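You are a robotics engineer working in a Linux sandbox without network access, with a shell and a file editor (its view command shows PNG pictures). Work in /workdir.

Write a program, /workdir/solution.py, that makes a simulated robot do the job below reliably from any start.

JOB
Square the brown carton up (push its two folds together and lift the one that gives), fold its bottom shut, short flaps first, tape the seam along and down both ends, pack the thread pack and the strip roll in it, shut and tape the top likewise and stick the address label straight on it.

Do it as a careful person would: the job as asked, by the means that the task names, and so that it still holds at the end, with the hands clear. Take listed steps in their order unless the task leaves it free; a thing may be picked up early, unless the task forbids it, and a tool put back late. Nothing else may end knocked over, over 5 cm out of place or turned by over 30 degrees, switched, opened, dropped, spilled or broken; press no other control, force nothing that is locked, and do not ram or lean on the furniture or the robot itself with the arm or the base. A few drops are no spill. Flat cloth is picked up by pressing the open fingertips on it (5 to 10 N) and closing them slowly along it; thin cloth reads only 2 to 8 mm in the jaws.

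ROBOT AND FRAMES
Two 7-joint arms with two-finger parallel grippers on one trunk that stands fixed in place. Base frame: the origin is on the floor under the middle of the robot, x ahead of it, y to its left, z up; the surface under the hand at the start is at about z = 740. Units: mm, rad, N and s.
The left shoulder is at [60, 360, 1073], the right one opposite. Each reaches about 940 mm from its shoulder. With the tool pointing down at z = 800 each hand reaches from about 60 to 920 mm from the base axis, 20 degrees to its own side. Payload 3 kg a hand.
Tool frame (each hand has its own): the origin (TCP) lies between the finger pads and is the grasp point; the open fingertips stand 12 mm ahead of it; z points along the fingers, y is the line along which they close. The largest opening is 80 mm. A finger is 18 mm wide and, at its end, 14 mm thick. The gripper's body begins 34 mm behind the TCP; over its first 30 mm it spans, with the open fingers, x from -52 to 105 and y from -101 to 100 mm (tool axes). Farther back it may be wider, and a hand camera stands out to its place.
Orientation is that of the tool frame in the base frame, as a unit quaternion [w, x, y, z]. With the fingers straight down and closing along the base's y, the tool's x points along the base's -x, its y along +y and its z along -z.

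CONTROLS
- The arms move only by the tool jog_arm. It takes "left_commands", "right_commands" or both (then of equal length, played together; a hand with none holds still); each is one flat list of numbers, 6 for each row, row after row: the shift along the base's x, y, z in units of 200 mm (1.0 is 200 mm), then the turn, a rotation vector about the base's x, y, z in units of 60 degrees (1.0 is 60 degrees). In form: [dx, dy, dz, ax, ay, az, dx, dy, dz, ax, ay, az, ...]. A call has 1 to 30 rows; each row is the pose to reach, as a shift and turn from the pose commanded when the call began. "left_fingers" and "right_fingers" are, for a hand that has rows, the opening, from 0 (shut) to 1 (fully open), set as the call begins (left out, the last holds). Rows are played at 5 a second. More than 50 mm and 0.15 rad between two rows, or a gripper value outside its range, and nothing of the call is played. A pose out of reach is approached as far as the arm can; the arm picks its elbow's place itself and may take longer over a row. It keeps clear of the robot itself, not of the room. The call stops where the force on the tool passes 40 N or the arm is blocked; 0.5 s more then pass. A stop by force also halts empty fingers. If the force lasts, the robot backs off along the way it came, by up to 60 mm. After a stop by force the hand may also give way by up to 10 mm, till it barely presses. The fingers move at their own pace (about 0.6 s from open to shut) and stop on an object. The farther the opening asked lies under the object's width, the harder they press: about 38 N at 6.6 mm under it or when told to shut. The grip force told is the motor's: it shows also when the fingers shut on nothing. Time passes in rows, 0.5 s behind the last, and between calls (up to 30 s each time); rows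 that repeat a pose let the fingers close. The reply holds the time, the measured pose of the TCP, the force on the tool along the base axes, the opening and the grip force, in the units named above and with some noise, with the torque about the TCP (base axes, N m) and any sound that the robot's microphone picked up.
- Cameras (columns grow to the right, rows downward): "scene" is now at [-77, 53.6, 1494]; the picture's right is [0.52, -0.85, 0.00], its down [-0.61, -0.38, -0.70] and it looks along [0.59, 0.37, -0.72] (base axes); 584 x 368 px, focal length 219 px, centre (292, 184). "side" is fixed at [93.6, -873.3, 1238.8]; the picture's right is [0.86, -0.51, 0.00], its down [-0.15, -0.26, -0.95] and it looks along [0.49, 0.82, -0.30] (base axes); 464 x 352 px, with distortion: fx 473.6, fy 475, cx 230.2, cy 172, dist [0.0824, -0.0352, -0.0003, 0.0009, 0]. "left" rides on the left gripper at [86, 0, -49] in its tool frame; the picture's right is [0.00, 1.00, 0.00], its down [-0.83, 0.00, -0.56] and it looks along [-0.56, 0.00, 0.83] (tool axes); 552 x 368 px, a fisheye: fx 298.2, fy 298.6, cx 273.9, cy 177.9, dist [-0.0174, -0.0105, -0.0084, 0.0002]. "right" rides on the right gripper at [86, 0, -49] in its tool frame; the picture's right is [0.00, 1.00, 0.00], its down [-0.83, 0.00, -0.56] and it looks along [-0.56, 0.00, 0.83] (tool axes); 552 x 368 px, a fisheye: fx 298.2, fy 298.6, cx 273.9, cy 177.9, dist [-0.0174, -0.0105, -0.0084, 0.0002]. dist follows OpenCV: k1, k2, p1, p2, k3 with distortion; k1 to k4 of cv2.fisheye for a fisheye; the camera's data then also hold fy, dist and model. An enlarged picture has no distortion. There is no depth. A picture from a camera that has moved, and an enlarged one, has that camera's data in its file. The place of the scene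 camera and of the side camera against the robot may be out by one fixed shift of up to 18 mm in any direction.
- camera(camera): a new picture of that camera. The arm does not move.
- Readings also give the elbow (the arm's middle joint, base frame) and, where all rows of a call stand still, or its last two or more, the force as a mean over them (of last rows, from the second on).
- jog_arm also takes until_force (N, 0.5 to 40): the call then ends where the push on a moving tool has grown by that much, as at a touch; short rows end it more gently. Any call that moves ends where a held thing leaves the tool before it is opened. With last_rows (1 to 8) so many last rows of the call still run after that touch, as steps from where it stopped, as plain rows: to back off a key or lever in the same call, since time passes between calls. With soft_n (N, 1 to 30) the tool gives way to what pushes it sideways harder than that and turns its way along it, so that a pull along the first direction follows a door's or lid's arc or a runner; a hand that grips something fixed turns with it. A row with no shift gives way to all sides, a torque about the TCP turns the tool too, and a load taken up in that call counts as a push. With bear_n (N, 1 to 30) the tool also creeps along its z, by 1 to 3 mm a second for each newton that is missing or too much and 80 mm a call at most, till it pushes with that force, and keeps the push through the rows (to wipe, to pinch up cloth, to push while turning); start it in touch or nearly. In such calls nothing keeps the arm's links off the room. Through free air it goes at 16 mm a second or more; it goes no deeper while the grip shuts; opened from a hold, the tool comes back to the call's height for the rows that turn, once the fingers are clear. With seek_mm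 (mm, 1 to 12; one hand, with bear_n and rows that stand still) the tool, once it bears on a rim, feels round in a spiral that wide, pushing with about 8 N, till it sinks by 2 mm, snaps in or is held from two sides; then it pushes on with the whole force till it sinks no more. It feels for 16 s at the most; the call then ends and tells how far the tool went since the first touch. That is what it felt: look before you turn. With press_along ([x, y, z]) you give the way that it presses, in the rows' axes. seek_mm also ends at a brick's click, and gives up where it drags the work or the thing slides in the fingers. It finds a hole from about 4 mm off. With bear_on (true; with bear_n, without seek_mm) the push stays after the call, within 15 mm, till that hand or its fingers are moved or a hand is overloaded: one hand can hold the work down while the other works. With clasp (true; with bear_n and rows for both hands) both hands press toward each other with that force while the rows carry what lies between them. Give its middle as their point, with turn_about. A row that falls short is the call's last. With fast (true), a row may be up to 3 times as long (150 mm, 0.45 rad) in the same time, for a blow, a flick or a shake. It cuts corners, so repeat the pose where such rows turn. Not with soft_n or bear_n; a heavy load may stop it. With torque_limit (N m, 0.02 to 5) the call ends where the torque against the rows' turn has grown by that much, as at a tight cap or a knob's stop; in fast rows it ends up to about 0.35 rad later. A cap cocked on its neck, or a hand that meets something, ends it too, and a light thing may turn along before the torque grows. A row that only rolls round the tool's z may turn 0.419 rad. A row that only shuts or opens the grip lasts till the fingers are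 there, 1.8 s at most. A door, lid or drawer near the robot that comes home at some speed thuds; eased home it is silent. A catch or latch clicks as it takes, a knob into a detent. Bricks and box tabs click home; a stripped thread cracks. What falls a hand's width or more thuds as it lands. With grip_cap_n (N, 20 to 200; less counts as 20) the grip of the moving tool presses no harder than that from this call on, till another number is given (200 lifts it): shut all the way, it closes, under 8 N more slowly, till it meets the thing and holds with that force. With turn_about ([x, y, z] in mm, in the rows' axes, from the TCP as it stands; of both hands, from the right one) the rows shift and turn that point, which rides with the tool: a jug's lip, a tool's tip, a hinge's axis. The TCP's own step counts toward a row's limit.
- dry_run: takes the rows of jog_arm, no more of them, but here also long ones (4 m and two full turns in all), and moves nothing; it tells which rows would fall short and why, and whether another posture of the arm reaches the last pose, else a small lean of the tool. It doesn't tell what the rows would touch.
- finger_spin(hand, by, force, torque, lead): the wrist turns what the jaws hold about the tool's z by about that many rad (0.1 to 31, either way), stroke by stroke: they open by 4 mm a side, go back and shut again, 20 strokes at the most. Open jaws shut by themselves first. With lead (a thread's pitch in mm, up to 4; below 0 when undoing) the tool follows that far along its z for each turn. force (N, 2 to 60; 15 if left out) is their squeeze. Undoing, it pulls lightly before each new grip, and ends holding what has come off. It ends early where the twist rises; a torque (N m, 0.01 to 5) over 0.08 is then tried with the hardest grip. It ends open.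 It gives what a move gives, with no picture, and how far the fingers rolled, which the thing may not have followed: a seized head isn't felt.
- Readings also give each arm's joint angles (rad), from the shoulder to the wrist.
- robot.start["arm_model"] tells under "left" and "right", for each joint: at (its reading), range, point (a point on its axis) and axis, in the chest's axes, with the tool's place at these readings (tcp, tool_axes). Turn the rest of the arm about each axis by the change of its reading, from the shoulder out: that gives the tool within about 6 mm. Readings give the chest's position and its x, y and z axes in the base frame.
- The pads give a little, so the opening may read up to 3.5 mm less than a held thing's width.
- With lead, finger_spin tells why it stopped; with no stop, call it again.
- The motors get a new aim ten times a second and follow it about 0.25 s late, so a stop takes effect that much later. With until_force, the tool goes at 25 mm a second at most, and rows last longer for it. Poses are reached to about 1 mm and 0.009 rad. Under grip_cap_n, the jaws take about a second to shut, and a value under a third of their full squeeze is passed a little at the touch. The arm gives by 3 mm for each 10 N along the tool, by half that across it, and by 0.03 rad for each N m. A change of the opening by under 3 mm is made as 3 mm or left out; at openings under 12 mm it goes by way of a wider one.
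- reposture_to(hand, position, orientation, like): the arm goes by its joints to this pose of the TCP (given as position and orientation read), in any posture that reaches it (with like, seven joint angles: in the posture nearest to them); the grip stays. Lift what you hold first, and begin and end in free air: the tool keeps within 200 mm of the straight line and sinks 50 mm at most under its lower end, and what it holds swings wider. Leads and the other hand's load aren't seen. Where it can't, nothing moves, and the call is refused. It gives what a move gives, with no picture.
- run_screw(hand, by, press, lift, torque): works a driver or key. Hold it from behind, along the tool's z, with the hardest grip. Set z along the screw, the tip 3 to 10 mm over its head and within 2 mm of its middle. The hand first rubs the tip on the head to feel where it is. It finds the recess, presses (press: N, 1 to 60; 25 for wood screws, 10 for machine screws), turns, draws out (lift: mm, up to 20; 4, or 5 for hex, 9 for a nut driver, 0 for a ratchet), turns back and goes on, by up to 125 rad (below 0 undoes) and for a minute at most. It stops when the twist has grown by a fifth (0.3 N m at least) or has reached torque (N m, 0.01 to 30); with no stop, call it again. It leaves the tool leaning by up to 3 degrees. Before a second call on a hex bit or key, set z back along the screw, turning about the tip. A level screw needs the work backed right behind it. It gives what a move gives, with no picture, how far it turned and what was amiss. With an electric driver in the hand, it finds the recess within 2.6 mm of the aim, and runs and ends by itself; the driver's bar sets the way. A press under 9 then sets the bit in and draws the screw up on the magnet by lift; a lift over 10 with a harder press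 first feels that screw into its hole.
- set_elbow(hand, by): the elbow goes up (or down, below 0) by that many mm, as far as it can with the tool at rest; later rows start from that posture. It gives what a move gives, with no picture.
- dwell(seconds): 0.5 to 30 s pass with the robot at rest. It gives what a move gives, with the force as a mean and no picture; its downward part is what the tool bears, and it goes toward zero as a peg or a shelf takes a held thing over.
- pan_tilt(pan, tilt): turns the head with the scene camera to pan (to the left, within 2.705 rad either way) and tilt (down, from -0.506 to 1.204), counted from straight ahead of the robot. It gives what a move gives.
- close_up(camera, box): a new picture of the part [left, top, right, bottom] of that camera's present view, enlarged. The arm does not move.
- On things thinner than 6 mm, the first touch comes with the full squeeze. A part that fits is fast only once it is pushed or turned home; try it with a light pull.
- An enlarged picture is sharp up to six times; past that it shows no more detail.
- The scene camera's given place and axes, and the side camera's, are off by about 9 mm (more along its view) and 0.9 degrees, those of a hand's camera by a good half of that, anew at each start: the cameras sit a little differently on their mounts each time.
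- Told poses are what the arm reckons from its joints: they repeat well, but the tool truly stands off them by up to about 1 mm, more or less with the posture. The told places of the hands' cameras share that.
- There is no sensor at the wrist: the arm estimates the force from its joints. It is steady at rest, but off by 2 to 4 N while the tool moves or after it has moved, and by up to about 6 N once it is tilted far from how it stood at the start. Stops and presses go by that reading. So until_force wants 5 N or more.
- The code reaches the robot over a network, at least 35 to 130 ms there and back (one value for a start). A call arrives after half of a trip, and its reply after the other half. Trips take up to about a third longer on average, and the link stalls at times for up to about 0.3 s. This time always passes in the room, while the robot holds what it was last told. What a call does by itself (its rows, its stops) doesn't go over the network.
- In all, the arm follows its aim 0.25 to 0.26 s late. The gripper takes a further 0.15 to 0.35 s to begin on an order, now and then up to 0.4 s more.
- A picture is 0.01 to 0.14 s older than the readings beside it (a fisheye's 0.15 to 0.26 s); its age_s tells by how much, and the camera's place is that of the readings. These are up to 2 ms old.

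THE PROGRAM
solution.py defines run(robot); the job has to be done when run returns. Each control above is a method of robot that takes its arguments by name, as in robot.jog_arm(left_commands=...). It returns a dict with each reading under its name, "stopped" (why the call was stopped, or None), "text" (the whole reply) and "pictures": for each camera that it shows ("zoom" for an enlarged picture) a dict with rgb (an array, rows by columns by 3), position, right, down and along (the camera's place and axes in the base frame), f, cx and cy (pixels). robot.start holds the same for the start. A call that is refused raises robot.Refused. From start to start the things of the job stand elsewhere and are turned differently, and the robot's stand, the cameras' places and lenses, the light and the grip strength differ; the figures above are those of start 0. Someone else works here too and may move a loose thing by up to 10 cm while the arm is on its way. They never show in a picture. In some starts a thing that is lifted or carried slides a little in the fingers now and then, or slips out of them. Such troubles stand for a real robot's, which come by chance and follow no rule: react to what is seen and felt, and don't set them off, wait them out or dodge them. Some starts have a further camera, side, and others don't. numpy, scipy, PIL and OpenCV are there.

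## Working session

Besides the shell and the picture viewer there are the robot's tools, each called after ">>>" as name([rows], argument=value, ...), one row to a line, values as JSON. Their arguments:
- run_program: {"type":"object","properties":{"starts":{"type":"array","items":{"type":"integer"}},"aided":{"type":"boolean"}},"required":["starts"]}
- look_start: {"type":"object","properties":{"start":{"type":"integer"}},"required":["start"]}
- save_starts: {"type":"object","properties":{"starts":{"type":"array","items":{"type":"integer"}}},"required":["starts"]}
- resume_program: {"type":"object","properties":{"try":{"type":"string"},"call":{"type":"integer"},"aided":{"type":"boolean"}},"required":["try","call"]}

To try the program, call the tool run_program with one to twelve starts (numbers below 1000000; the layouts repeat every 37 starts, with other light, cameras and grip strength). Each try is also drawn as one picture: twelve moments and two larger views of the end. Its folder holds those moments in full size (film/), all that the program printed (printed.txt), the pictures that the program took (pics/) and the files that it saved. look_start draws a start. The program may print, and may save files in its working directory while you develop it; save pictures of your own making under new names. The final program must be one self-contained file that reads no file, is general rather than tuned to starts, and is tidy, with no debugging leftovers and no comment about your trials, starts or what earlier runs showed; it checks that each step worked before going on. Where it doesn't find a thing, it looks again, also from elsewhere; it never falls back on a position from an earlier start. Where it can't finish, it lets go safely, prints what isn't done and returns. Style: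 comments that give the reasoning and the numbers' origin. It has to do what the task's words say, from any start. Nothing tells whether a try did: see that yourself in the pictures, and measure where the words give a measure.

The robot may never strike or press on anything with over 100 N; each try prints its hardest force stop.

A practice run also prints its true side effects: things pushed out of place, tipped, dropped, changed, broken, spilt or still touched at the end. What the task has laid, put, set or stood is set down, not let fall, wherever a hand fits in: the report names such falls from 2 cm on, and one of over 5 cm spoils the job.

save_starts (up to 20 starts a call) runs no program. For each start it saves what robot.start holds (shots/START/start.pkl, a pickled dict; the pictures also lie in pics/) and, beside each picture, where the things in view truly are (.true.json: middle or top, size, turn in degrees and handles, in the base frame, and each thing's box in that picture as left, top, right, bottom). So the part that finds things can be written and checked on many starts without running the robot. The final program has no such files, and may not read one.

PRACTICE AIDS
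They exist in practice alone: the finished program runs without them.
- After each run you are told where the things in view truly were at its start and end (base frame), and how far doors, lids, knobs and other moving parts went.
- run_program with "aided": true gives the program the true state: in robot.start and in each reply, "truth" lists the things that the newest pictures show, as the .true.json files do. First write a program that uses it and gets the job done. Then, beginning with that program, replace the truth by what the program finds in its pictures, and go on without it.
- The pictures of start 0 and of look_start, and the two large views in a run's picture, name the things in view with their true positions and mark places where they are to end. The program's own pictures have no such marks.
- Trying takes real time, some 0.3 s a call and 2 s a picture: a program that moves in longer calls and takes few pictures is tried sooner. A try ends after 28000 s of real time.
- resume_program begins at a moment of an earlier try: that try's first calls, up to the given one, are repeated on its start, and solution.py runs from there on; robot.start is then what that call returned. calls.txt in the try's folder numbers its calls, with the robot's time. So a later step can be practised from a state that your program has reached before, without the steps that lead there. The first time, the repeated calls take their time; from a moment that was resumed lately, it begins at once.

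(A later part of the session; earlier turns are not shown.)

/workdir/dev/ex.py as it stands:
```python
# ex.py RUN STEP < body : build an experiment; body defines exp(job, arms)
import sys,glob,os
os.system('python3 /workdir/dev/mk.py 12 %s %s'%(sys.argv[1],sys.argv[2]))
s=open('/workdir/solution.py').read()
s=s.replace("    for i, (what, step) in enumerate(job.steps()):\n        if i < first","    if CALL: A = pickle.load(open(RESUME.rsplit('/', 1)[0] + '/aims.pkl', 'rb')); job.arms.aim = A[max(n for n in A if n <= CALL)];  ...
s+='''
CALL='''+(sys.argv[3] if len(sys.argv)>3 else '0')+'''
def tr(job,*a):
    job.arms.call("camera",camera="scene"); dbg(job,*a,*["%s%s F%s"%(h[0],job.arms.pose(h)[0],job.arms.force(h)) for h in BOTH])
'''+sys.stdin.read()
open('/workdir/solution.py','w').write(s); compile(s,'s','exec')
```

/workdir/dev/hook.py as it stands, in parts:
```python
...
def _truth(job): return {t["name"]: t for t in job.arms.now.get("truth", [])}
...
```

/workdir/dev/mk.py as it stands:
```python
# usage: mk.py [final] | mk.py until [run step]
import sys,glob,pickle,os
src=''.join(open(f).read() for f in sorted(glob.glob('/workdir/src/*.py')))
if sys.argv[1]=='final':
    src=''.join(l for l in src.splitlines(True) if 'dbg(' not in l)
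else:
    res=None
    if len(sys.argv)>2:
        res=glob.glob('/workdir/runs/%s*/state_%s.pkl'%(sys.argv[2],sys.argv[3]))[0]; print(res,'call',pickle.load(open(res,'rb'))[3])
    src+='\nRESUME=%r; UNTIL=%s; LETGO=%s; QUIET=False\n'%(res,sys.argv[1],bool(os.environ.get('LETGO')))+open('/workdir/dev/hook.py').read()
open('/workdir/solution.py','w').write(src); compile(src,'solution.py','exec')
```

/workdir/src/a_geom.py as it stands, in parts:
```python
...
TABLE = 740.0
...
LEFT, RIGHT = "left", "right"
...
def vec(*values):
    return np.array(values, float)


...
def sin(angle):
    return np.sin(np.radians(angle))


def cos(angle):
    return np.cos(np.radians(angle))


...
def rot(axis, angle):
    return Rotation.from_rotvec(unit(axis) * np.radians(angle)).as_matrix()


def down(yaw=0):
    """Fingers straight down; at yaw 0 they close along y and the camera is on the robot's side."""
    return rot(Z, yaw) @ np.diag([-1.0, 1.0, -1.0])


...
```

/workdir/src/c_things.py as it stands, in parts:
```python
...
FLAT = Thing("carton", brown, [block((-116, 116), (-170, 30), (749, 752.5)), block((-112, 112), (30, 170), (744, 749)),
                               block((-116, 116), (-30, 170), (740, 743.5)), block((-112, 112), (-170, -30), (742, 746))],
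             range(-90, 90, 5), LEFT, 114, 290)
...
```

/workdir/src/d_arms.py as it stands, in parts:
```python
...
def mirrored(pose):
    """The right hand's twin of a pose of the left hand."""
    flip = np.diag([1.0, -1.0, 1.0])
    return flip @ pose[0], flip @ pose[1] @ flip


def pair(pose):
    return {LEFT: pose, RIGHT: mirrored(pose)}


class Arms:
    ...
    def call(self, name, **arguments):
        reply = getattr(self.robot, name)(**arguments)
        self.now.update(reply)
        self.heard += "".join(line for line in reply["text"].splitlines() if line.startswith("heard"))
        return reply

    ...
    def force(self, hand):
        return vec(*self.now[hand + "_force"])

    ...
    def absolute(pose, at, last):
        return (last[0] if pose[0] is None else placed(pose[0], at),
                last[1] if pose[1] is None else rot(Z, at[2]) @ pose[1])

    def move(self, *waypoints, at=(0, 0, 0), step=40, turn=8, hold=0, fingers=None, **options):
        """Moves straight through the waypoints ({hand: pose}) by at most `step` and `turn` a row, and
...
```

>>> resume_program(try="062_start15", call=156, aided=true)

```text
start 15: the program ran to its end; ended at 231 s after 16 calls; force stops 0; side effects: swap carton is still touched; swap carton right is still touched; swap carton back is still touched; swap carton left is still touched; picture: runs/064_start15/film.png
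truly, at the start (base frame, mm): brown carton middle [565.0, 38.0, 742.0], turned -90.0 degrees; thread pack middle [479.0, 334.0, 765.0], turned -77.0 degrees; brown carton inside top [525.0, 38.0, 813.0], turned -90.0 degrees; strip roll middle [562.0, 255.0, 765.0], turned -103.0 degrees; address label middle [686.0, 255.0, 815.0], turned -78.0 degrees; brown carton back bottom flap middle [483.0, -102.0, 751.0], turned to 0.0 degrees (shut 90.0, open 0.0); brown carton back wall middle [565.0, -102.0, 751.0], turned to 178.0 degrees (shut 90.0, open 0.0); brown carton right bottom flap middle [487.0, -132.0, 744.0], turned to -0.0 degrees (shut 90.0, open 0.0); brown carton right wall middle [565.0, -132.0, 744.0], turned to 2.0 degrees (shut 90.0, open 0.0); brown carton back top flap middle [646.0, -102.0, 751.0], turned to 0.0 degrees (shut 90.0, open 0.0); brown carton right top flap middle [642.0, -132.0, 744.0], turned to -0.0 degrees (shut 90.0, open 0.0); brown carton front bottom flap middle [483.0, 38.0, 742.0], turned to 0.0 degrees (shut 90.0, open 0.0); carton leaflet middle [782.0, -50.0, 873.0], turned -92.0 degrees; brown carton left bottom flap middle [487.0, 68.0, 748.0], turned to 0.0 degrees (shut 90.0, open 0.0); brown carton left wall middle [565.0, 68.0, 748.0], turned to 2.0 degrees (shut 90.0, open 0.0); brown carton front top flap middle [646.0, 38.0, 742.0], turned to 0.0 degrees (shut 90.0, open 0.0)
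truly, at the end (base frame, mm): brown carton middle [450.0, 177.0, 752.0], turned -88.0 degrees; thread pack middle [564.0, 396.0, 765.0], turned -1.0 degrees; brown carton inside top [410.0, 183.0, 824.0], turned -88.0 degrees; address label middle [686.0, 255.0, 815.0], turned -78.0 degrees; brown carton left wall middle [449.0, 207.0, 755.0], turned to 2.0 degrees (shut 90.0, open 0.0); brown carton right wall middle [457.0, 8.0, 773.0], turned to 2.0 degrees (shut 90.0, open 0.0); brown carton left top flap middle [527.0, 210.0, 755.0], turned to 0.0 degrees (shut 90.0, open 0.0); brown carton back wall middle [456.0, 39.0, 776.0], turned to 178.0 degrees (shut 90.0, open 0.0); brown carton right top flap middle [534.0, 11.0, 773.0], turned to -0.0 degrees (shut 90.0, open 0.0); brown carton left bottom flap middle [372.0, 204.0, 755.0], turned to 0.0 degrees (shut 90.0, open 0.0); brown carton right bottom flap middle [379.0, 5.0, 773.0], turned to -0.0 degrees (shut 90.0, open 0.0); brown carton front top flap middle [532.0, 180.0, 752.0], turned to 0.3 degrees (shut 90.0, open 0.0); brown carton back top flap middle [537.0, 42.0, 776.0], turned to -0.0 degrees (shut 90.0, open 0.0); brown carton front bottom flap middle [369.0, 174.0, 752.0], turned to 0.1 degrees (shut 90.0, open 0.0); brown carton back bottom flap middle [374.0, 36.0, 776.0], turned to 0.0 degrees (shut 90.0, open 0.0); label feeder middle [711.0, 261.0, 777.0], turned -78.0 degrees
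truly, parts that move: brown carton back bottom flap turns from 90 (shut) to 0 (open) degrees: 0 at the start, 0 to 0 on the way, 0 at the end; brown carton back wall turns from 90 (shut) to 0 (open) degrees: 178 at the start, 178 to 178 on the way, 178 at the end; brown carton right bottom flap turns from 90 (shut) to 0 (open) degrees: -0 at the start, -0 to -0 on the way, -0 at the end; brown carton right wall turns from 90 (shut) to 0 (open) degrees: 2 at the start, 2 to 2 on the way, 2 at the end; brown carton back top flap turns from 90 (shut) to 0 (open) degrees: 0 at the start, 0 to 0 on the way, -0 at the end; brown carton right top flap turns from 90 (shut) to 0 (open) degrees: -0 at the start, -0 to -0 on the way, -0 at the end; brown carton front bottom flap turns from 90 (shut) to 0 (open) degrees: 0 at the start, 0 to 0.1 on the way, 0.1 at the end; brown carton left bottom flap turns from 90 (shut) to 0 (open) degrees: 0 at the start, 0 to 0 on the way, 0 at the end
  #153 168.5 757 l[447.6 282.9 752.5] F[-1.3 25.1  3.2] r[460.2 -73.1 754.4] F[ -0.2 -25.1   0.3] || C [450.0, 175.0, 742.0] y-88.0 t0 bbf:0 btf:0 bw:178 fbf:0 ftf:0 lbf:0 ltf:0 lw:2 rbf:0 rtf:0 rw:2
  #155 168.5 762 l[447.6 282.8 752.5] F[-1.4 25.   3.1] r[460.4 -73.  760.3] F[  1.  -24.8   0.9] || C [450.0, 175.0, 744.0] y-88.0 t1 bbf:0 btf:0 bw:178 fbf:0 ftf:0 lbf:0 ltf:0 lw:2 rbf:0 rtf:0 rw:2
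  #157 168.5 767.5 l[447.8 282.8 752.5] F[-1.4 26.   3.2] r[460.5 -73.  765.3] F[  0.4 -24.4   1. ] || C [450.0, 175.0, 745.0] y-88.0 t2 bbf:0 btf:0 bw:178 fbf:0 ftf:0 lbf:0 ltf:0 lw:2 rbf:0 rtf:0 rw:2
  #159 168 775 l[447.8 282.8 752.5] F[-1.6 25.9  3.2] r[460.9 -72.5 773.9] F[ -0.1 -25.5   0.2] || C [450.0, 175.0, 748.0] y-88.0 t4 bbf:0 btf:0 bw:178 fbf:0 ftf:0 lbf:0 ltf:0 lw:2 rbf:0 rtf:0 rw:2
  #161 167.5 782 l[447.8 282.9 752.5] F[-1.4 26.2  3.2] r[461.1 -71.7 780.4] F[  1.5 -24.    1.1] || C [450.0, 175.0, 750.0] y-88.0 t5 bbf:0 btf:0 bw:178 fbf:0 ftf:0 lbf:0 ltf:0 lw:2 rbf:0 rtf:0 rw:2
  #163 165.5 782 l[447.8 283.2 752.5] F[-1.6 27.1  3.2] r[461.2 -71.4 780.7] F[  1.3 -28.3   1.6] || C [450.0, 175.0, 750.0] y-88.0 t5 bbf:0 btf:0 bw:178 fbf:0 ftf:0 lbf:0 ltf:0 lw:2 rbf:0 rtf:0 rw:2
  #165 164 782 l[447.6 283.9 752.4] F[-1.6 28.6  3.4] r[461.2 -70.7 780. ] F[  1.7 -30.2   1.7] || C [450.0, 176.0, 750.0] y-88.0 t5 bbf:0 btf:0 bw:178 fbf:0 ftf:0 lbf:0 ltf:0 lw:2 rbf:0 rtf:0 rw:2
  #167 163 790 l[447.6 284.4 752.4] F[-1.5 29.8  3.5] r[461.5 -69.3 788.3] F[  1.4 -31.6   2.5] || C [450.0, 177.0, 752.0] y-88.0 t6 bbf:0 btf:0 bw:178 fbf:0 ftf:0 lbf:0 ltf:0 lw:2 rbf:0 rtf:0 rw:2
```

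```bash
cd /workdir; python3 dev/ex.py 062 1 <<'E'
def ang(job):
    job.arms.call("camera",camera="scene"); T=_truth(job); c=T.get("brown carton",{})
    a=[T[k]["now"] for k in("brown carton right wall","brown carton left wall") if k in T]
    return "%s/t%s/F%.0f,z%.0f"%(a[:1],c.get("tilt"),job.arms.force(LEFT)[1],job.arms.force(RIGHT)[2])
def exp(job,arms):
    flat=job.where[FLAT]
    def one(lean,edge,out):
        R=rot(X,-lean)@down(-90); e=vec(0,out,TABLE+edge)
        if lean<0: e=e+vec(0,6*sin(-lean),0)
        return e-12*R[:,2]+9*vec(0,cos(lean),-sin(lean)),R
    def P(L,R,press,zl=0,zr=0): return {LEFT:one(L[0],L[1]+zl,170-press),RIGHT:mirrored(one(R[0],R[1]+zr,170-press))}
    arms.aim={h:arms.absolute(p,flat,None) for h,p in pair((vec(0,200,760),down(-90))).items()}
    V=(0,.5)
    for name,L,R,left in (("base",V,V,0),("leftlift",V,V,1),("L10",(10,3.6),V,0),("R30",V,(30,9.5),0),("L10R30",(10,3.6),(30,9.5),0),("L10R-10",(10,3.6),(-10,.5),0),("R-10",V,(-10,.5),0),("Rhigh",V,(0,8),0),("L5R15",(5,2),(15,7),0),("L-10",(-10,.5),V,0)):
        arms.move(P(L,R,-20,6,6),at=flat,step=8); o=[]
        try:
            arms.move(P(L,R,-20),P(L,R,10.5),at=flat,step=4,hold=2); o.append(ang(job))
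            for z in (8,16):
                arms.move(P(L,R,11,z*left,z*(1-left)),at=flat,step=3,hold=1); o.append(ang(job))
            arms.move(P(L,R,6),P(L,R,-20),at=flat,step=3)
        except Trouble as e: o.append(str(e)[:60]); arms.move(P(L,R,-20,6,6),at=flat,step=8)
        o.append(ang(job)); print(name,*o)
E
```

```text
/workdir/runs/062_start15/state_1.pkl call 151
```

>>> resume_program(try="062_start15", call=155, aided=true)

```text
start 15: the program ran to its end; ended at 329 s after 90 calls; force stops 0; side effects: none; picture: runs/065_start15/film.png
truly, at the start (base frame, mm): brown carton middle [565.0, 38.0, 742.0], turned -90.0 degrees; thread pack middle [479.0, 334.0, 765.0], turned -77.0 degrees; brown carton inside top [525.0, 38.0, 813.0], turned -90.0 degrees; strip roll middle [562.0, 255.0, 765.0], turned -103.0 degrees; address label middle [686.0, 255.0, 815.0], turned -78.0 degrees; brown carton back bottom flap middle [483.0, -102.0, 751.0], turned to 0.0 degrees (shut 90.0, open 0.0); brown carton back wall middle [565.0, -102.0, 751.0], turned to 178.0 degrees (shut 90.0, open 0.0); brown carton right bottom flap middle [487.0, -132.0, 744.0], turned to -0.0 degrees (shut 90.0, open 0.0); brown carton right wall middle [565.0, -132.0, 744.0], turned to 2.0 degrees (shut 90.0, open 0.0); brown carton back top flap middle [646.0, -102.0, 751.0], turned to 0.0 degrees (shut 90.0, open 0.0); brown carton right top flap middle [642.0, -132.0, 744.0], turned to -0.0 degrees (shut 90.0, open 0.0); brown carton front bottom flap middle [483.0, 38.0, 742.0], turned to 0.0 degrees (shut 90.0, open 0.0); carton leaflet middle [782.0, -50.0, 873.0], turned -92.0 degrees; brown carton left bottom flap middle [487.0, 68.0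, 748.0], turned to 0.0 degrees (shut 90.0, open 0.0); brown carton left wall middle [565.0, 68.0, 748.0], turned to 2.0 degrees (shut 90.0, open 0.0); brown carton front top flap middle [646.0, 38.0, 742.0], turned to 0.0 degrees (shut 90.0, open 0.0)
truly, at the end (base frame, mm): brown carton middle [451.0, 176.0, 742.0], turned -88.0 degrees; thread pack middle [564.0, 396.0, 765.0], turned -1.0 degrees; brown carton inside top [411.0, 174.0, 813.0], turned -88.0 degrees; strip roll middle [693.0, 393.0, 765.0], turned -88.0 degrees; address label middle [686.0, 255.0, 815.0], turned -78.0 degrees; brown carton left wall middle [450.0, 206.0, 748.0], turned to 2.0 degrees (shut 90.0, open 0.0); brown carton right wall middle [457.0, 5.0, 744.0], turned to 2.0 degrees (shut 90.0, open 0.0); brown carton left top flap middle [527.0, 208.0, 748.0], turned to 0.0 degrees (shut 90.0, open 0.0); brown carton left bottom flap middle [372.0, 203.0, 748.0], turned to 0.0 degrees (shut 90.0, open 0.0); brown carton right top flap middle [534.0, 8.0, 744.0], turned to 0.0 degrees (shut 90.0, open 0.0); brown carton right bottom flap middle [379.0, 3.0, 744.0], turned to 0.1 degrees (shut 90.0, open 0.0); brown carton back wall middle [456.0, 36.0, 751.0], turned to 178.0 degrees (shut 90.0, open 0.0); brown carton front top flap middle [532.0, 178.0, 742.0], turned to 0.3 degrees (shut 90.0, open 0.0); brown carton front bottom flap middle [370.0, 173.0, 742.0], turned to 0.2 degrees (shut 90.0, open 0.0); brown carton back top flap middle [537.0, 39.0, 751.0], turned to -0.0 degrees (shut 90.0, open 0.0); brown carton back bottom flap middle [374.0, 33.0, 751.0], turned to 0.0 degrees (shut 90.0, open 0.0)
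truly, parts that move: brown carton back bottom flap turns from 90 (shut) to 0 (open) degrees: 0 at the start, 0 to 0 on the way, 0 at the end; brown carton back wall turns from 90 (shut) to 0 (open) degrees: 178 at the start, 170.9 to 178 on the way, 178 at the end; brown carton right bottom flap turns from 90 (shut) to 0 (open) degrees: -0 at the start, -0 to 0.1 on the way, 0.1 at the end; brown carton right wall turns from 90 (shut) to 0 (open) degrees: 2 at the start, 2 to 9.1 on the way, 2 at the end; brown carton back top flap turns from 90 (shut) to 0 (open) degrees: 0 at the start, 0 to 0 on the way, -0 at the end; brown carton right top flap turns from 90 (shut) to 0 (open) degrees: -0 at the start, -0 to -0 on the way, 0 at the end; brown carton front bottom flap turns from 90 (shut) to 0 (open) degrees: 0 at the start, 0 to 0.2 on the way, 0.2 at the end; brown carton left bottom flap turns from 90 (shut) to 0 (open) degrees: 0 at the start, 0 to 0 on the way, 0 at the end
base [2.0]/t0/F27,z6 [4.4]/t0/F28,z0 [8.0]/t0/F28,z2 [2.0]/t0/F-1,z0
leftlift [2.0]/t0/F30,z6 [3.5]/t2/F28,z6 [6.0]/t4/F28,z6 [2.0]/t0/F0,z0
L10 [2.0]/t0/F25,z7 [2.0]/t1/F26,z-0 [2.0]/t2/F27,z-0 [2.0]/t0/F-1,z0
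R30 [2.2]/t0/F24,z0 [5.6]/t0/F24,z1 [9.1]/t0/F24,z2 [2.0]/t0/F1,z0
L10R30 [2.1]/t0/F23,z0 [5.4]/t0/F25,z1 [9.1]/t0/F24,z2 [2.0]/t0/F2,z0
L10R-10 [2.0]/t0/F28,z6 [4.4]/t0/F26,z0 [7.6]/t0/F26,z1 [2.0]/t0/F0,z-1
R-10 [2.0]/t0/F29,z7 [2.0]/t1/F28,z0 [2.0]/t2/F27,z0 [2.0]/t0/F1,z-1
Rhigh [2.0]/t0/F26,z3 [4.9]/t0/F26,z0 [8.6]/t0/F25,z1 [2.0]/t0/F0,z-0
L5R15 [2.0]/t0/F26,z2 [4.7]/t0/F28,z1 [8.1]/t0/F27,z2 [2.0]/t0/F-1,z0
L-10 [2.0]/t0/F25,z5 [2.0]/t1/F27,z-0 [2.0]/t2/F27,z1 [2.0]/t0/F-1,z0
```

```bash
cd /workdir; ls; ls src dev; wc src/*.py; cat src/a_geom.py src/b_vision.py src/c_things.py
```

```text
dev
pics
runs
shots
solution.py
src
start0
dev:
__pycache__
cam.py
ex.py
film.sh
fitnull.py
hook.py
kin.py
last.sh
layouts.py
lg.py
lib0.py
m.png
m2.png
mk.py
mont.py
off.py
opt.py
p.sh
sim.py
srch.py
steps.py
summ.py
t1.py
t2.py
t3.py
t4.py
t5.py
t6.py
vt.py

src:
a_geom.py
b_vision.py
c_things.py
d_arms.py
e_plan.py
f_job.py
   59   213  1486 src/a_geom.py
  186  1172  9220 src/b_vision.py
   49   455  3040 src/c_things.py
  227  1581 11815 src/d_arms.py
   41   214  1651 src/e_plan.py
  712  4747 39965 src/f_job.py
 1274  8382 67177 total
import cv2
import numpy as np
from scipy.spatial.transform import Rotation

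# Lengths are in mm and angles in degrees throughout, except for joint angles (rad).
TABLE = 740.0
X, Y, Z = np.eye(3)
LEFT, RIGHT = "left", "right"
SIDES = ((LEFT, 1), (RIGHT, -1))


class Trouble(Exception):
    """A step that did not work."""


# ---------------------------------------------------------------- geometry

def vec(*values):
    return np.array(values, float)


def unit(v):
    return np.asarray(v, float) / np.linalg.norm(v)


def sin(angle):
    return np.sin(np.radians(angle))


def cos(angle):
    return np.cos(np.radians(angle))


def wrap(angle, period=360):
    return (angle + period / 2) % period - period / 2


def rot(axis, angle):
    return Rotation.from_rotvec(unit(axis) * np.radians(angle)).as_matrix()


def down(yaw=0):
    """Fingers straight down; at yaw 0 they close along y and the camera is on the robot's side."""
    return rot(Z, yaw) @ np.diag([-1.0, 1.0, -1.0])


def placed(points, place):
    """Points given in a thing's own axes, for the thing at place = (x, y, yaw)."""
    c, s = cos(place[2]), sin(place[2])
    return np.asarray(points, float) @ vec([c, s, 0], [-s, c, 0], [0, 0, 1]) + vec(place[0], place[1], 0)


def block(xs, ys, zs):
    return np.array([(x, y, z) for x in xs for y in ys for z in zs], float)


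def drum(x, y, radius, zs):
    return np.array([(x + radius * cos(a), y + radius * sin(a), z) for a in range(0, 360, 15) for z in zs])


# ---------------------------------------------------------------- seeing

class Camera:
    """What is learnt about one camera: the table's tint in it, and the error of its mount."""

    def __init__(self):
        self.tint = None
        self.mount = np.zeros(6)    # shift (mm) and turn (degrees) in the camera's own axes


class View:
    """A picture, with its colours counted from the grey of the table, which takes out the cast."""

    def __init__(self, picture, camera, opening=None):
        self.data, self.camera = picture, camera
        self.position = vec(*picture["position"])
        self.axes = np.column_stack([picture[k] for k in ("right", "down", "along")])
        rgb = cv2.GaussianBlur(picture["rgb"].astype(np.float32), (0, 0), 0.8) + 4    # 4 calms black
        red, green, blue = np.log(rgb).transpose(2, 0, 1)
        rows, columns = np.indices(red.shape)
        self.usable = np.ones(red.shape, np.float32)
        if opening is not None:     # a hand's picture has black corners, and its fingers from row 245 on
            aside = np.abs(columns - picture["cx"])
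            self.usable[(rows > 245) & ((aside > 1.1 * opening) | (rows > 320))] = 0
            self.usable[np.hypot(aside, rows - picture["cy"]) > 290] = 0
        colours = np.dstack([red - green, blue - green, np.log(rgb.mean(2))])
        top = self.from_above(np.dstack([colours, self.usable]), grid((340, 900), (-450, 450), 8), TABLE)
        table = top[top[..., 3] > 0.99][:, :3]
        if camera.tint is None:
            camera.tint = np.median(table[:, :2], axis=0)
        grey = table[np.abs(table[:, :2] - camera.tint).max(1) < 0.12, 2]
        level = np.median(grey if len(grey) > 50 else colours[..., 2])
        self.red, self.blue, self.light = (colours - (*camera.tint, level)).astype(np.float32).transpose(2, 0, 1)

    def seen_from(self, points):
        """Points in the camera's axes."""
        mount = self.camera.mount
        return ((points - self.position) @ self.axes - mount[:3]) @ Rotation.from_rotvec(
            np.radians(mount[3:])).as_matrix()

    def pixels(self, points):
        x, y, z = np.moveaxis(self.seen_from(points), -1, 0)
        d = self.data
        if d.get("model") == "fisheye":
            r = np.hypot(x, y) + 1e-9
            t = np.minimum(np.arctan2(r, z), 1.3)
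            scale = t * np.polyval([*d["dist"][::-1], 1], t * t) / r
        else:
            scale = 1 / np.maximum(z, 1)
        return np.stack([d["cx"] + d["f"] * x * scale, d["cy"] + d.get("fy", d["f"]) * y * scale], -1)

    def from_above(self, image, cells, height):
        """The image as it lies on a level plane; zero where the camera doesn't see."""
        return sample(image, self.pixels(np.dstack([cells, np.full(cells.shape[:2], height)])))

    def likeness(self, colour):
        """From -1 (not that colour) to 1; 0 where the picture can't tell."""
        return np.clip(np.min(colour(self), axis=0), -1, 1) * self.usable


def grid(xs, ys, pitch):
    return np.dstack(np.meshgrid(np.arange(*xs, pitch), np.arange(*ys, pitch), indexing="ij")).astype(float)


def sample(image, pixels):
    pixels = np.clip(pixels, -9, 9999).astype(np.float32)
    return cv2.remap(image.astype(np.float32), pixels[..., 0], pixels[..., 1], cv2.INTER_LINEAR)


# Each limit lies about half way between the thing's (red, blue) and what surrounds it: table (0, 0),
# card (0.2, -0.3), the gun's red (0.95, -0.1), its tape (0.37, -0.65), pack (0.7, 0.55), roll (0.7, -1.5).
def brown(v):
    return (v.red - 0.10) / 0.05, (v.red - v.blue - 0.27) / 0.1, (0.55 - v.red) / 0.05


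def red(v):
    return (v.red + 0.35 * v.blue - 0.50) / 0.1, (0.25 - v.blue) / 0.1, (v.blue + 0.7) / 0.1


def purple(v):
    return (v.red - 0.30) / 0.1, (v.blue - 0.22) / 0.1


def orange(v):
    return (v.red - 0.42) / 0.1, (-0.65 - v.blue) / 0.1


def white(v):
    """The label against its feeder (0.35 and -0.9 in light), with the print wiped out."""
    return (cv2.morphologyEx(v.light, cv2.MORPH_CLOSE, np.ones((5, 5))) + 0.2) / 0.15,


def search(view, colour, solids, around, reach, yaws):
    """Slides the thing's silhouette over a top view: the place that is most its colour inside and least
    so in a rim around. Gives that place and a mark that is 1 for a perfect match."""
    pitch = 3
    height = np.mean([s[:, 2].mean() for s in solids])
    half = int(2 * np.abs(np.vstack(solids)[:, :2]).max() / pitch) + 12
    pad = reach + half * pitch
    cells = grid(*[(c - p, c + p) for c, p in zip(around[:2], np.broadcast_to(pad, 2))], pitch)
    top = view.from_above(view.likeness(colour), cells, height)
    eye, best = view.position, (None, -np.inf)
    for yaw in yaws:
        inside = np.zeros((2 * half + 1,) * 2, np.uint8)
        for solid in solids:
            rays = placed(solid, (*around[:2], yaw)) - eye
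            flat = (eye + rays * (height - eye[2]) / rays[:, 2:])[:, :2] - around[:2]
            cv2.fillConvexPoly(inside, cv2.convexHull(np.rint(flat[:, ::-1] / pitch + half).astype(np.int32)), 1)
        rim = cv2.dilate(inside, np.ones((9, 9))) - inside
        marks = cv2.matchTemplate(top, np.float32(inside / inside.sum() - rim / rim.sum()) / 2, cv2.TM_CCORR)
        i, j = np.unravel_index(marks.argmax(), marks.shape)
        if marks[i, j] > best[1]:
            best = vec(*cells[i + half, j + half], yaw), marks[i, j]
    return best


def outline(view, solids):
    """Points on the silhouette of several convex solids, as weights on their stacked corners, with the
    silhouette's outward direction in the picture."""
    corners = np.vstack(solids)
    local = view.seen_from(corners)
    flat = local[:, :2] / np.maximum(local[:, 2:], 1)
    hulls, first = [], 0
    for solid in solids:
        hulls.append(first + cv2.convexHull(np.float32(flat[first:first + len(solid)] * 1000),
                                            returnPoints=False)[:, 0])
        first += len(solid)
    start, end = np.concatenate(hulls), np.concatenate([np.roll(h, -1) for h in hulls])
    count = np.ceil(np.linalg.norm(flat[end] - flat[start], axis=1) * view.data["f"] / 4).astype(int).clip(1, 80)
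    share = np.concatenate([(np.arange(n) + 0.5) / n for n in count])[:, None]
    start, end = np.repeat(start, count), np.repeat(end, count)
    weights = np.eye(len(corners))[start] * (1 - share) + np.eye(len(corners))[end] * share

    def outward(along):
        return along[:, ::-1] * (1, -1) / (np.linalg.norm(along, axis=1, keepdims=True) + 1e-12)

    points = weights @ local
    beyond = points[:, :2] / np.maximum(points[:, 2:], 1) + outward(flat[end] - flat[start]) * 3 / view.data["f"]
    free = points[:, 2] > 20
    for hull in hulls:
        normals = outward(flat[np.roll(hull, -1)] - flat[hull])
        free &= (beyond @ normals.T - (flat[hull] * normals).sum(1)).max(1) > 0
    points = weights @ corners
    normals = outward(view.pixels(points + 0.01 * (corners[end] - corners[start])) - view.pixels(points))
    free &= sample(view.usable, view.pixels(points)[None])[0] > 0.99
    return weights[free], normals[free]


def fit(views, colour, shape, guess, doubt, spans=(16, 12, 8, 5, 4, 4)):
    """Bends the numbers in `guess` till the silhouette of shape(numbers) lies on the colour's edges in all
    views; `doubt` is how far each may be off. Gives them and the share of the outline that matches."""
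    maps = [view.likeness(colour) for view in views]
    numbers, doubt, share = np.array(guess, float), np.array(doubt, float), 0.0
    for span in spans:
        solids, edges, total = shape(numbers), [], 0
        offsets = np.arange(-span, span + 0.1, 0.25)
        for view, likeness in zip(views, maps):
            weights, normals = outline(view, solids)
            if len(weights):
                pixels = view.pixels(weights @ np.vstack(solids))
                # Summed up from inside to outside, the likeness peaks on the edge.
                sums = sample(likeness, pixels[:, None] + normals[:, None] * offsets[:, None]).cumsum(1)
                found = (sums.max(1) - sums[:, 0] > 3) & (sums.max(1) - sums[:, -1] > 3)
                target = (pixels * normals).sum(1) + offsets[sums.argmax(1)] + 0.125
                edges.append((view, weights[found], normals[found], target[found]))
                total += len(weights)

        def misses(values):
            corners = np.vstack(shape(values))
            return np.concatenate([(v.pixels(w @ corners) * n).sum(1) - t for v, w, n, t in edges] or [[]])

        for _ in range(3):
            miss = misses(numbers)
            slopes = np.column_stack([(misses(numbers + 0.01 * e) - miss) / 0.01 for e in np.eye(len(numbers))])
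            # Neighbouring points err alike, so each counts a tenth; far-off ones count less still.
            trust = 0.1 / (1 + (miss / (span / 4)) ** 2)
            numbers = numbers - np.linalg.solve(slopes.T * trust @ slopes + np.diag(doubt ** -2),
                                                slopes.T * trust @ miss + (numbers - guess) / doubt ** 2)
        share = (np.abs(misses(numbers)) < 2).sum() / max(total, 30)
    return numbers, share


def rigid(solids):
    return lambda place: [placed(s, place) for s in solids]


# ---------------------------------------------------------------- the things

class Thing:
    """What to look for: its colour, its shape (z from the floor), how it may be turned, and the hand that
    looks at it from `back` before and `above` over it."""

    def __init__(self, name, colour, solids, yaws, hand, back, above):
        self.name, self.colour, self.solids, self.yaws = name, colour, solids, yaws
        self.hand, self.back = hand, back
        self.top = max(s[:, 2].max() for s in solids)
        self.look_height = self.top + above


# At yaw 0 the flat carton's folds lie left and right, and its bottom flaps point at the robot. It has
# two layers, each a long wall (200, flaps out to 116) and a short one (140, flaps out to 112).
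FLAT = Thing("carton", brown, [block((-116, 116), (-170, 30), (749, 752.5)), block((-112, 112), (30, 170), (744, 749)),
                               block((-116, 116), (-30, 170), (740, 743.5)), block((-112, 112), (-170, -30), (742, 746))],
             range(-90, 90, 5), LEFT, 114, 290)
PACK = Thing("thread pack", purple, [block((-52.5, 52.5), (-19, 19), (740, 790))], range(-90, 90, 10), LEFT, 35, 190)
ROLL = Thing("strip roll", orange, [drum(0, 0, 26.7, (774, 790))], [0], LEFT, 35, 190)      # the part over its paper band
# The gun's red parts, handle and hub, about the place where the handle is gripped.
GUN = Thing("tape gun", red, [block((-116, 15), (-11, 11), (757, 781)), drum(73, 26.5, 37, (793, 795))],
            range(-90, 90, 5), RIGHT, 60, 220)
LABEL = Thing("address label", white, [block((-57, 57), (-38, 38), (814.5, 815))], range(-60, 61, 5), LEFT, 50, 170)
GUN_BODY = [block((-116, 10), (-11, 11), (740, 781)), drum(69, 26, 57, (740, 798)), block((60, 192), (-52, 0), (740, 798))]
FEEDER = [block((-57, 86), (-60, 60), (740, 815))]

HALF_LONG, HALF_WIDE = 103.5, 73.5      # the squared carton's outside; the card is 3.5 thick
LONG_HINGE, SHORT_HINGE, FLAP = 46, 42, 70      # hinges from the middle of the walls, and a flap's length
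ON_FLAPS, ON_BOTTOM = 856.0, 787.75     # height of that middle, bottom up on open flaps and upright


def standing(middle, place, flaps):
    """The carton with its seam along its own x, and its upper flaps (two short, two long) at these
    angles: 0 is upright and 90 shut."""
    solids = [block((-HALF_LONG, HALF_LONG), (-HALF_WIDE, HALF_WIDE), (TABLE, middle + LONG_HINGE))]
    for angle, way in zip(flaps, (0, 180, 90, 270)):
        out, half, hinge = (101.75, 68, SHORT_HINGE) if way % 180 == 0 else (71.75, 100, LONG_HINGE)
        flap = block((-1.75, 1.75), (-half, half), (0, FLAP)) @ rot(Y, angle) + vec(out, 0, middle + hinge)
        solids.append(placed(flap, (0, 0, way)))
    return [placed(s, place) for s in solids]


def tube(place, angle):
    """The opened carton on its front wall, the side walls at this angle to the table."""
    foot = block((-114, 114), (-HALF_LONG, HALF_LONG), (TABLE,))
    return [placed(np.vstack([foot, foot + vec(0, -140 * cos(angle), 7 + 140 * sin(angle))]), place)]
```

```bash
cd /workdir; cat src/d_arms.py src/e_plan.py
```

```text
# ---------------------------------------------------------------- moving

def mirrored(pose):
    """The right hand's twin of a pose of the left hand."""
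    flip = np.diag([1.0, -1.0, 1.0])
    return flip @ pose[0], flip @ pose[1] @ flip


def pair(pose):
    return {LEFT: pose, RIGHT: mirrored(pose)}


class Arms:
    """The robot's controls in terms of poses: (position, rotation matrix), either of which may be None
    to keep it. With `at`, poses are given in the axes of a thing that stands at that place."""

    def __init__(self, robot):
        self.robot, self.now, self.heard = robot, dict(robot.start), ""
        self.aim = {hand: self.pose(hand) for hand, _ in SIDES}

    def call(self, name, **arguments):
        reply = getattr(self.robot, name)(**arguments)
        self.now.update(reply)
        self.heard += "".join(line for line in reply["text"].splitlines() if line.startswith("heard"))
        return reply

    def pose(self, hand):
        w, x, y, z = self.now[hand + "_orientation"]
        return vec(*self.now[hand + "_position"]), Rotation.from_quat([x, y, z, w]).as_matrix()

    def opening(self, hand):
        return self.now[hand + "_opening"]

    def force(self, hand):
        return vec(*self.now[hand + "_force"])

    @staticmethod
    def absolute(pose, at, last):
        return (last[0] if pose[0] is None else placed(pose[0], at),
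                last[1] if pose[1] is None else rot(Z, at[2]) @ pose[1])

    def move(self, *waypoints, at=(0, 0, 0), step=40, turn=8, hold=0, fingers=None, **options):
        """Moves straight through the waypoints ({hand: pose}) by at most `step` and `turn` a row, and
        waits `hold` rows. True if a touch that was asked for ended it."""
        hands = [hand for hand, _ in SIDES if any(hand in w for w in waypoints)]
        rows = [{hand: self.aim[hand] for hand in hands}]
        for waypoint in waypoints:
            ways = {}
            for hand, (p, r) in rows[-1].items():
                to_p, to_r = self.absolute(waypoint.get(hand, (None, None)), at, (p, r))
                ways[hand] = p, r, to_p - p, Rotation.from_matrix(to_r @ r.T).as_rotvec()
            count = max(1, int(np.ceil(max(max(np.linalg.norm(shift) / step, np.degrees(np.linalg.norm(spin)) / turn)
                                           for _, _, shift, spin in ways.values()) - 1e-6)))
            rows += [{hand: (p + shift * k, Rotation.from_rotvec(spin * k).as_matrix() @ r)
                      for hand, (p, r, shift, spin) in ways.items()} for k in np.arange(1, count + 1) / count]
        rows = rows[1:] + rows[-1:] * hold
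        if fingers is not None:
            options.update({hand + "_fingers": min(fingers / 80, 1) for hand in hands})
        for part in np.array_split(np.array(rows), np.ceil(len(rows) / 30)):
            for hand in hands:
                p0, r0 = self.aim[hand]
                options[hand + "_commands"] = [float(v) for p, r in (row[hand] for row in part) for v in (
                    *(p - p0) / 200, *Rotation.from_matrix(r @ r0.T).as_rotvec() / (np.pi / 3))]
            reply = self.call("jog_arm", **options)
            self.aim.update(part[-1])
            if reply["stopped"]:
                self.aim = {hand: self.pose(hand) for hand, _ in SIDES}
                if "as much as was asked" in reply["stopped"]:
                    return True
                raise Trouble(reply["stopped"])
            for hand in hands:
                if "out of reach" in reply["text"] and np.linalg.norm(self.pose(hand)[0] - self.aim[hand][0]) > 5:
                    self.aim[hand] = self.pose(hand)
                    raise Trouble(f"the {hand} hand doesn't reach its pose")
        return False

    def go(self, hand, *poses, **options):
        return self.move(*({hand: pose} for pose in poses), **options)

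    def shift(self, hands, by, **options):
        return self.move({hand: (self.aim[hand][0] + by, None) for hand in hands}, **options)

    def rise(self, hands, height):
        ways = {hand: (vec(*self.aim[hand][0][:2], height), None) for hand in hands if self.aim[hand][0][2] < height - 1}
        if ways:
            self.move(ways)

    def grip(self, hand, opening, **options):
        self.go(hand, (None, None), fingers=opening, hold=4, **options)
        return self.opening(hand)

    def solve(self, hand, pose, like):
        """The joint angles for this pose that Newton's method reaches from those in `like`."""
        model, angles = self.now["arm_model"][hand], vec(*like)
        for _ in range(25):
            turn, origin, points, axes = np.eye(3), vec(*self.now["chest position"]), [], []
            for point, axis, change in zip(model["point"], model["axis"], angles - model["at"]):
                points.append(turn @ point + origin)
                axes.append(turn @ axis)
                spin = rot(axis, np.degrees(change))
                origin, turn = origin + turn @ (point - spin @ point), turn @ spin
            tcp = turn @ model["tcp"] + origin
            miss = np.r_[(pose[0] - tcp) / 1000, Rotation.from_matrix(pose[1] @ model["tool_axes"] @ turn.T).as_rotvec()]
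            slopes = np.hstack([np.cross(axes, tcp - points) / 1000, axes]).T
            step = slopes.T @ np.linalg.solve(slopes @ slopes.T + 1e-4 * np.eye(6), miss)
            angles = np.clip(angles + step / max(1, np.abs(step).max() / 0.4), *np.transpose(model["range"]))
        return angles.tolist()

    def swing(self, hand, pose, like, at=(0, 0, 0)):
        """Goes by the joints. The posture is given exactly, which leaves the arm no choice of elbow."""
        position, turn = pose = self.absolute(pose, at, self.aim[hand])
        x, y, z, w = Rotation.from_matrix(turn).as_quat().tolist()
        reply = self.call("reposture_to", hand=hand, position=position.tolist(), orientation=[w, x, y, z],
                          like=self.solve(hand, pose, like))
        self.aim[hand] = pose
        if reply["stopped"]:
            self.aim = {hand: self.pose(hand) for hand, _ in SIDES}
            raise Trouble(reply["stopped"])

    def hover(self, hand, position, yaw=0):
        """Swings to there with the fingers down. Straight moves that turn the hand, or that raise the upper arm
        through the vertical, carry the elbow outward, and the wall is near. So the shoulder stays square,
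        or turns inward where the upper arm leans ahead (from 560 out at z = 1040, nearer when lower)."""
        side = dict(SIDES)[hand]
        across, ahead = 360 - side * position[1], position[0] - 60
        inward = np.arctan2(across, ahead)
        shoulder = max(inward + 0.2, 0) * (np.hypot(across, ahead) > 560 + 0.7 * (position[2] - 1040))
        try:
            self.swing(hand, (position, down(yaw)), [shoulder, 0, inward - shoulder, 2.2, 0, 1, inward + side * np.radians(yaw)])
        except self.robot.Refused:      # a swing needs more room beside the other arm than a straight move
            self.go(hand, (position, down(yaw)))


# Postures (the same numbers serve either arm). All keep the elbow in, as there is a wall on the left.
PUSHING = [0.55, -0.2, -0.5, 2.8, -0.2, 0.55, -1.35]
CLASPING = [0.18, 0.3, 0.01, 2.6, 1.97, 1.18, -0.59]
TIPPING = [0.14, 0.44, -0.03, 2.5, 2.0, 1.5, -1.4]
FOLDING = [0.1, 0.4, 0.0, 2.4, 1.6, 1.3, 0.3]
TAPING = [0.45, 1.0, -0.4, 1.3, 2.0, 1.57, 1.4]
PEELING = [-0.06, 0.64, 0.33, 1.9, -2.04, 0.69, 0.45]


# ---------------------------------------------------------------- poses of the hands at the carton
# A fingertip ends 12 beyond the TCP and is 18 wide, hence the 12s and 9s.

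def from_hinge(angle, across, height):
    """A point of the carton's cross-section while it is pushed open, from the left hinge of its bottom
    wall. The right fold stays over one spot, so that wall slides to the right."""
    return vec(0, 170 - 140 * (1 - cos(min(angle, 90))) - across, TABLE + 3.5 + height)


def pusher(angle, press, lift, lean):
    """The left hand against the foot of the left wall, leaning away so that the wall misses its body."""
    finger, side = vec(sin(lean), -cos(lean)), vec(cos(lean), sin(lean))
    height = -2.5 + 12 * cos(lean) + 9 * sin(lean)
    tip, body = vec(0, height) + 9 * side + 12 * finger, vec(0, height) + 50 * side - 45 * finger
    by_tip = -tip[0] - 3.5 * sin(angle) - np.tan(np.radians(lean)) * min(tip[1], 0)
    by_body = (vec(-sin(angle), cos(angle)) @ body - 3.5) / sin(angle)
    return from_hinge(angle, min(by_tip, by_body) + press, height + lift), rot(X, -lean) @ down(-90)


def lifter(angle, press, lift):
    """The right hand against the right fold, which rises as the carton opens."""
    return from_hinge(angle, 209 + 140 * cos(angle) + 3.5 * sin(angle) - press,
                      4 + 140 * sin(angle) - 3.5 * cos(angle) + lift), down(90)


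def bender(angle, press, gap):
    """The right hand astride that fold, 50 open: one fingertip on the top wall, one at the side wall."""
    square, lean = min(angle, 90), np.interp(angle, (100, 125), (15, 0))
    height = 140 * sin(square) + 3.5 + gap - 50 * sin(15)
    fold = vec(200 + 140 * cos(square) + 3.5 * sin(square), 140 * sin(square) - 3.5 * cos(square))
    across = max(fold[0] - (fold[1] - height) * np.tan(np.radians(15)), 200 + (3.5 + height * cos(square)) / sin(square))
    upper = (vec(across - press, height) + 50 * vec(-cos(15), sin(15))
             + 140 * vec(cos(angle) - cos(square), sin(angle) - sin(square)))
    tcp = upper - 25 * vec(-cos(lean), sin(lean)) + 12 * vec(sin(lean), cos(lean))
    return from_hinge(angle, *tcp), rot(X, lean) @ down()


def slanted(out, height, slant):
    """Both hands from the sides, fingertips at this place, `slant` off the vertical, cameras on top."""
    turn = rot(X, -slant) @ down(90)
    return pair((vec(0, out, height) - 12 * turn[:, 2], turn))


def at_long_flaps(middle, out, up, slant):
    return slanted(71.75 + out, middle + LONG_HINGE + up, slant)


def spreading(angle):
    """Fingertips (out, up from the hinge), slanted by 45, that bend a long flap outward by this angle:
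    first the finger's side leads the flap's edge, then its tip takes over, 50 from the hinge."""
    along, normal = vec(sin(angle), cos(angle)), vec(-cos(angle), sin(angle))
    if angle < 45:
        return (FLAP * along + 1.75 * normal - np.interp(angle, (0, 45), (13, 20)) * vec(sin(45), cos(45))
                - 9 * vec(cos(45), -sin(45)))
    return 50 * along + (1.75 + 9 * cos(angle - 45)) * normal


def folding(angle, reach=50):
    """Fingertips, slanted by 70, that hold a long flap at this angle from outside."""
    along, normal = vec(-sin(angle), cos(angle)), vec(cos(angle), sin(angle))
    if angle < -70:
        return FLAP * along + 1.75 * normal - (FLAP - reach) * vec(sin(70), cos(70)) + 9 * vec(cos(70), -sin(70))
    return reach * along + (1.75 + 9 * abs(cos(angle + 70))) * normal


def peeling(skew):
    """Fingers that dip by 38 towards the label's end, `skew` off its length, closing on its faces."""
    ahead, up = rot(Y, 38) @ X, rot(Y, 38) @ Z
    finger = rot(up, skew) @ ahead
    return np.column_stack([np.cross(up, finger), up, finger])


ROLLER = (178.0, 37.5)      # the gun's roller from the grip: along the handle, and across it


def gun_pose(roller, lean, length=ROLLER[0], force=np.zeros(3)):
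    """The right hand's pose that puts the gun's roller there, the handle leaning towards the robot by
    `lean`. Arm and grip give by 0.3 mm/N and 0.04 rad/N m, so the pose lies deeper by what `force` takes."""
    handle = vec(sin(lean), 0, -cos(lean))
    turn = np.column_stack([-handle, np.cross(-Y, handle), Y])
    lever = -turn @ vec(length, ROLLER[1], 0)
    return (roller - lever - 0.3 * force,
            Rotation.from_rotvec(-0.04 * np.cross(lever, force) / 1000).as_matrix() @ turn)


# ---------------------------------------------------------------- room on the table

PITCH = 4
CELLS = grid((200, 1000), (-520, 700), PITCH)


def footprint(solids, places):
    mask = np.zeros(CELLS.shape[:2], np.uint8)
    for place in places:
        for solid in solids:
            corners = np.rint((placed(solid, place)[:, :2] - CELLS[0, 0]) / PITCH).astype(np.int32)
            cv2.fillConvexPoly(mask, cv2.convexHull(corners[:, ::-1].copy()), 1)
    return mask > 0


def distance(mask):
    return PITCH * cv2.distanceTransform(np.uint8(~mask), cv2.DIST_L2, 5).clip(0, 1000)


def along(route):
    return [a + (b - a) * k for a, b in zip(route, route[1:]) for k in np.linspace(0, 1, 12)]


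def drag_route(start, goal, obstacles):
    """Slide first, round a corner that keeps the flat carton clear of the obstacles, then turn."""
    room, unturned = distance(obstacles), vec(*goal[:2], start[2])

    def merit(corner):
        gaps = [min(room[footprint(FLAT.solids, [p])].min(), 30) for p in along([start, corner, unturned])]
        return np.mean(gaps) + 3 * min(gaps) - (np.linalg.norm(corner - start) + np.linalg.norm(unturned - corner)) / 100

    corners = [start + (unturned - start) * (a, b, 0) for a, b in ((0.5, 0.5), (0.6, 0.1), (1, 0), (0.1, 0.6), (0, 1))]
    return [start, max(corners, key=merit), unturned, goal]


def hand_solids(opening):
    """Seen from above at yaw 0: the open fingers, and the body with its camera."""
    return ([block((-9, 9), (side * opening / 2, side * (opening / 2 + 20)), (0,)) for side in (1, -1)],
            [block((-31, 31), (-101, 101), (0,)), block((-105, 52), (-20, 20), (0,))])
```

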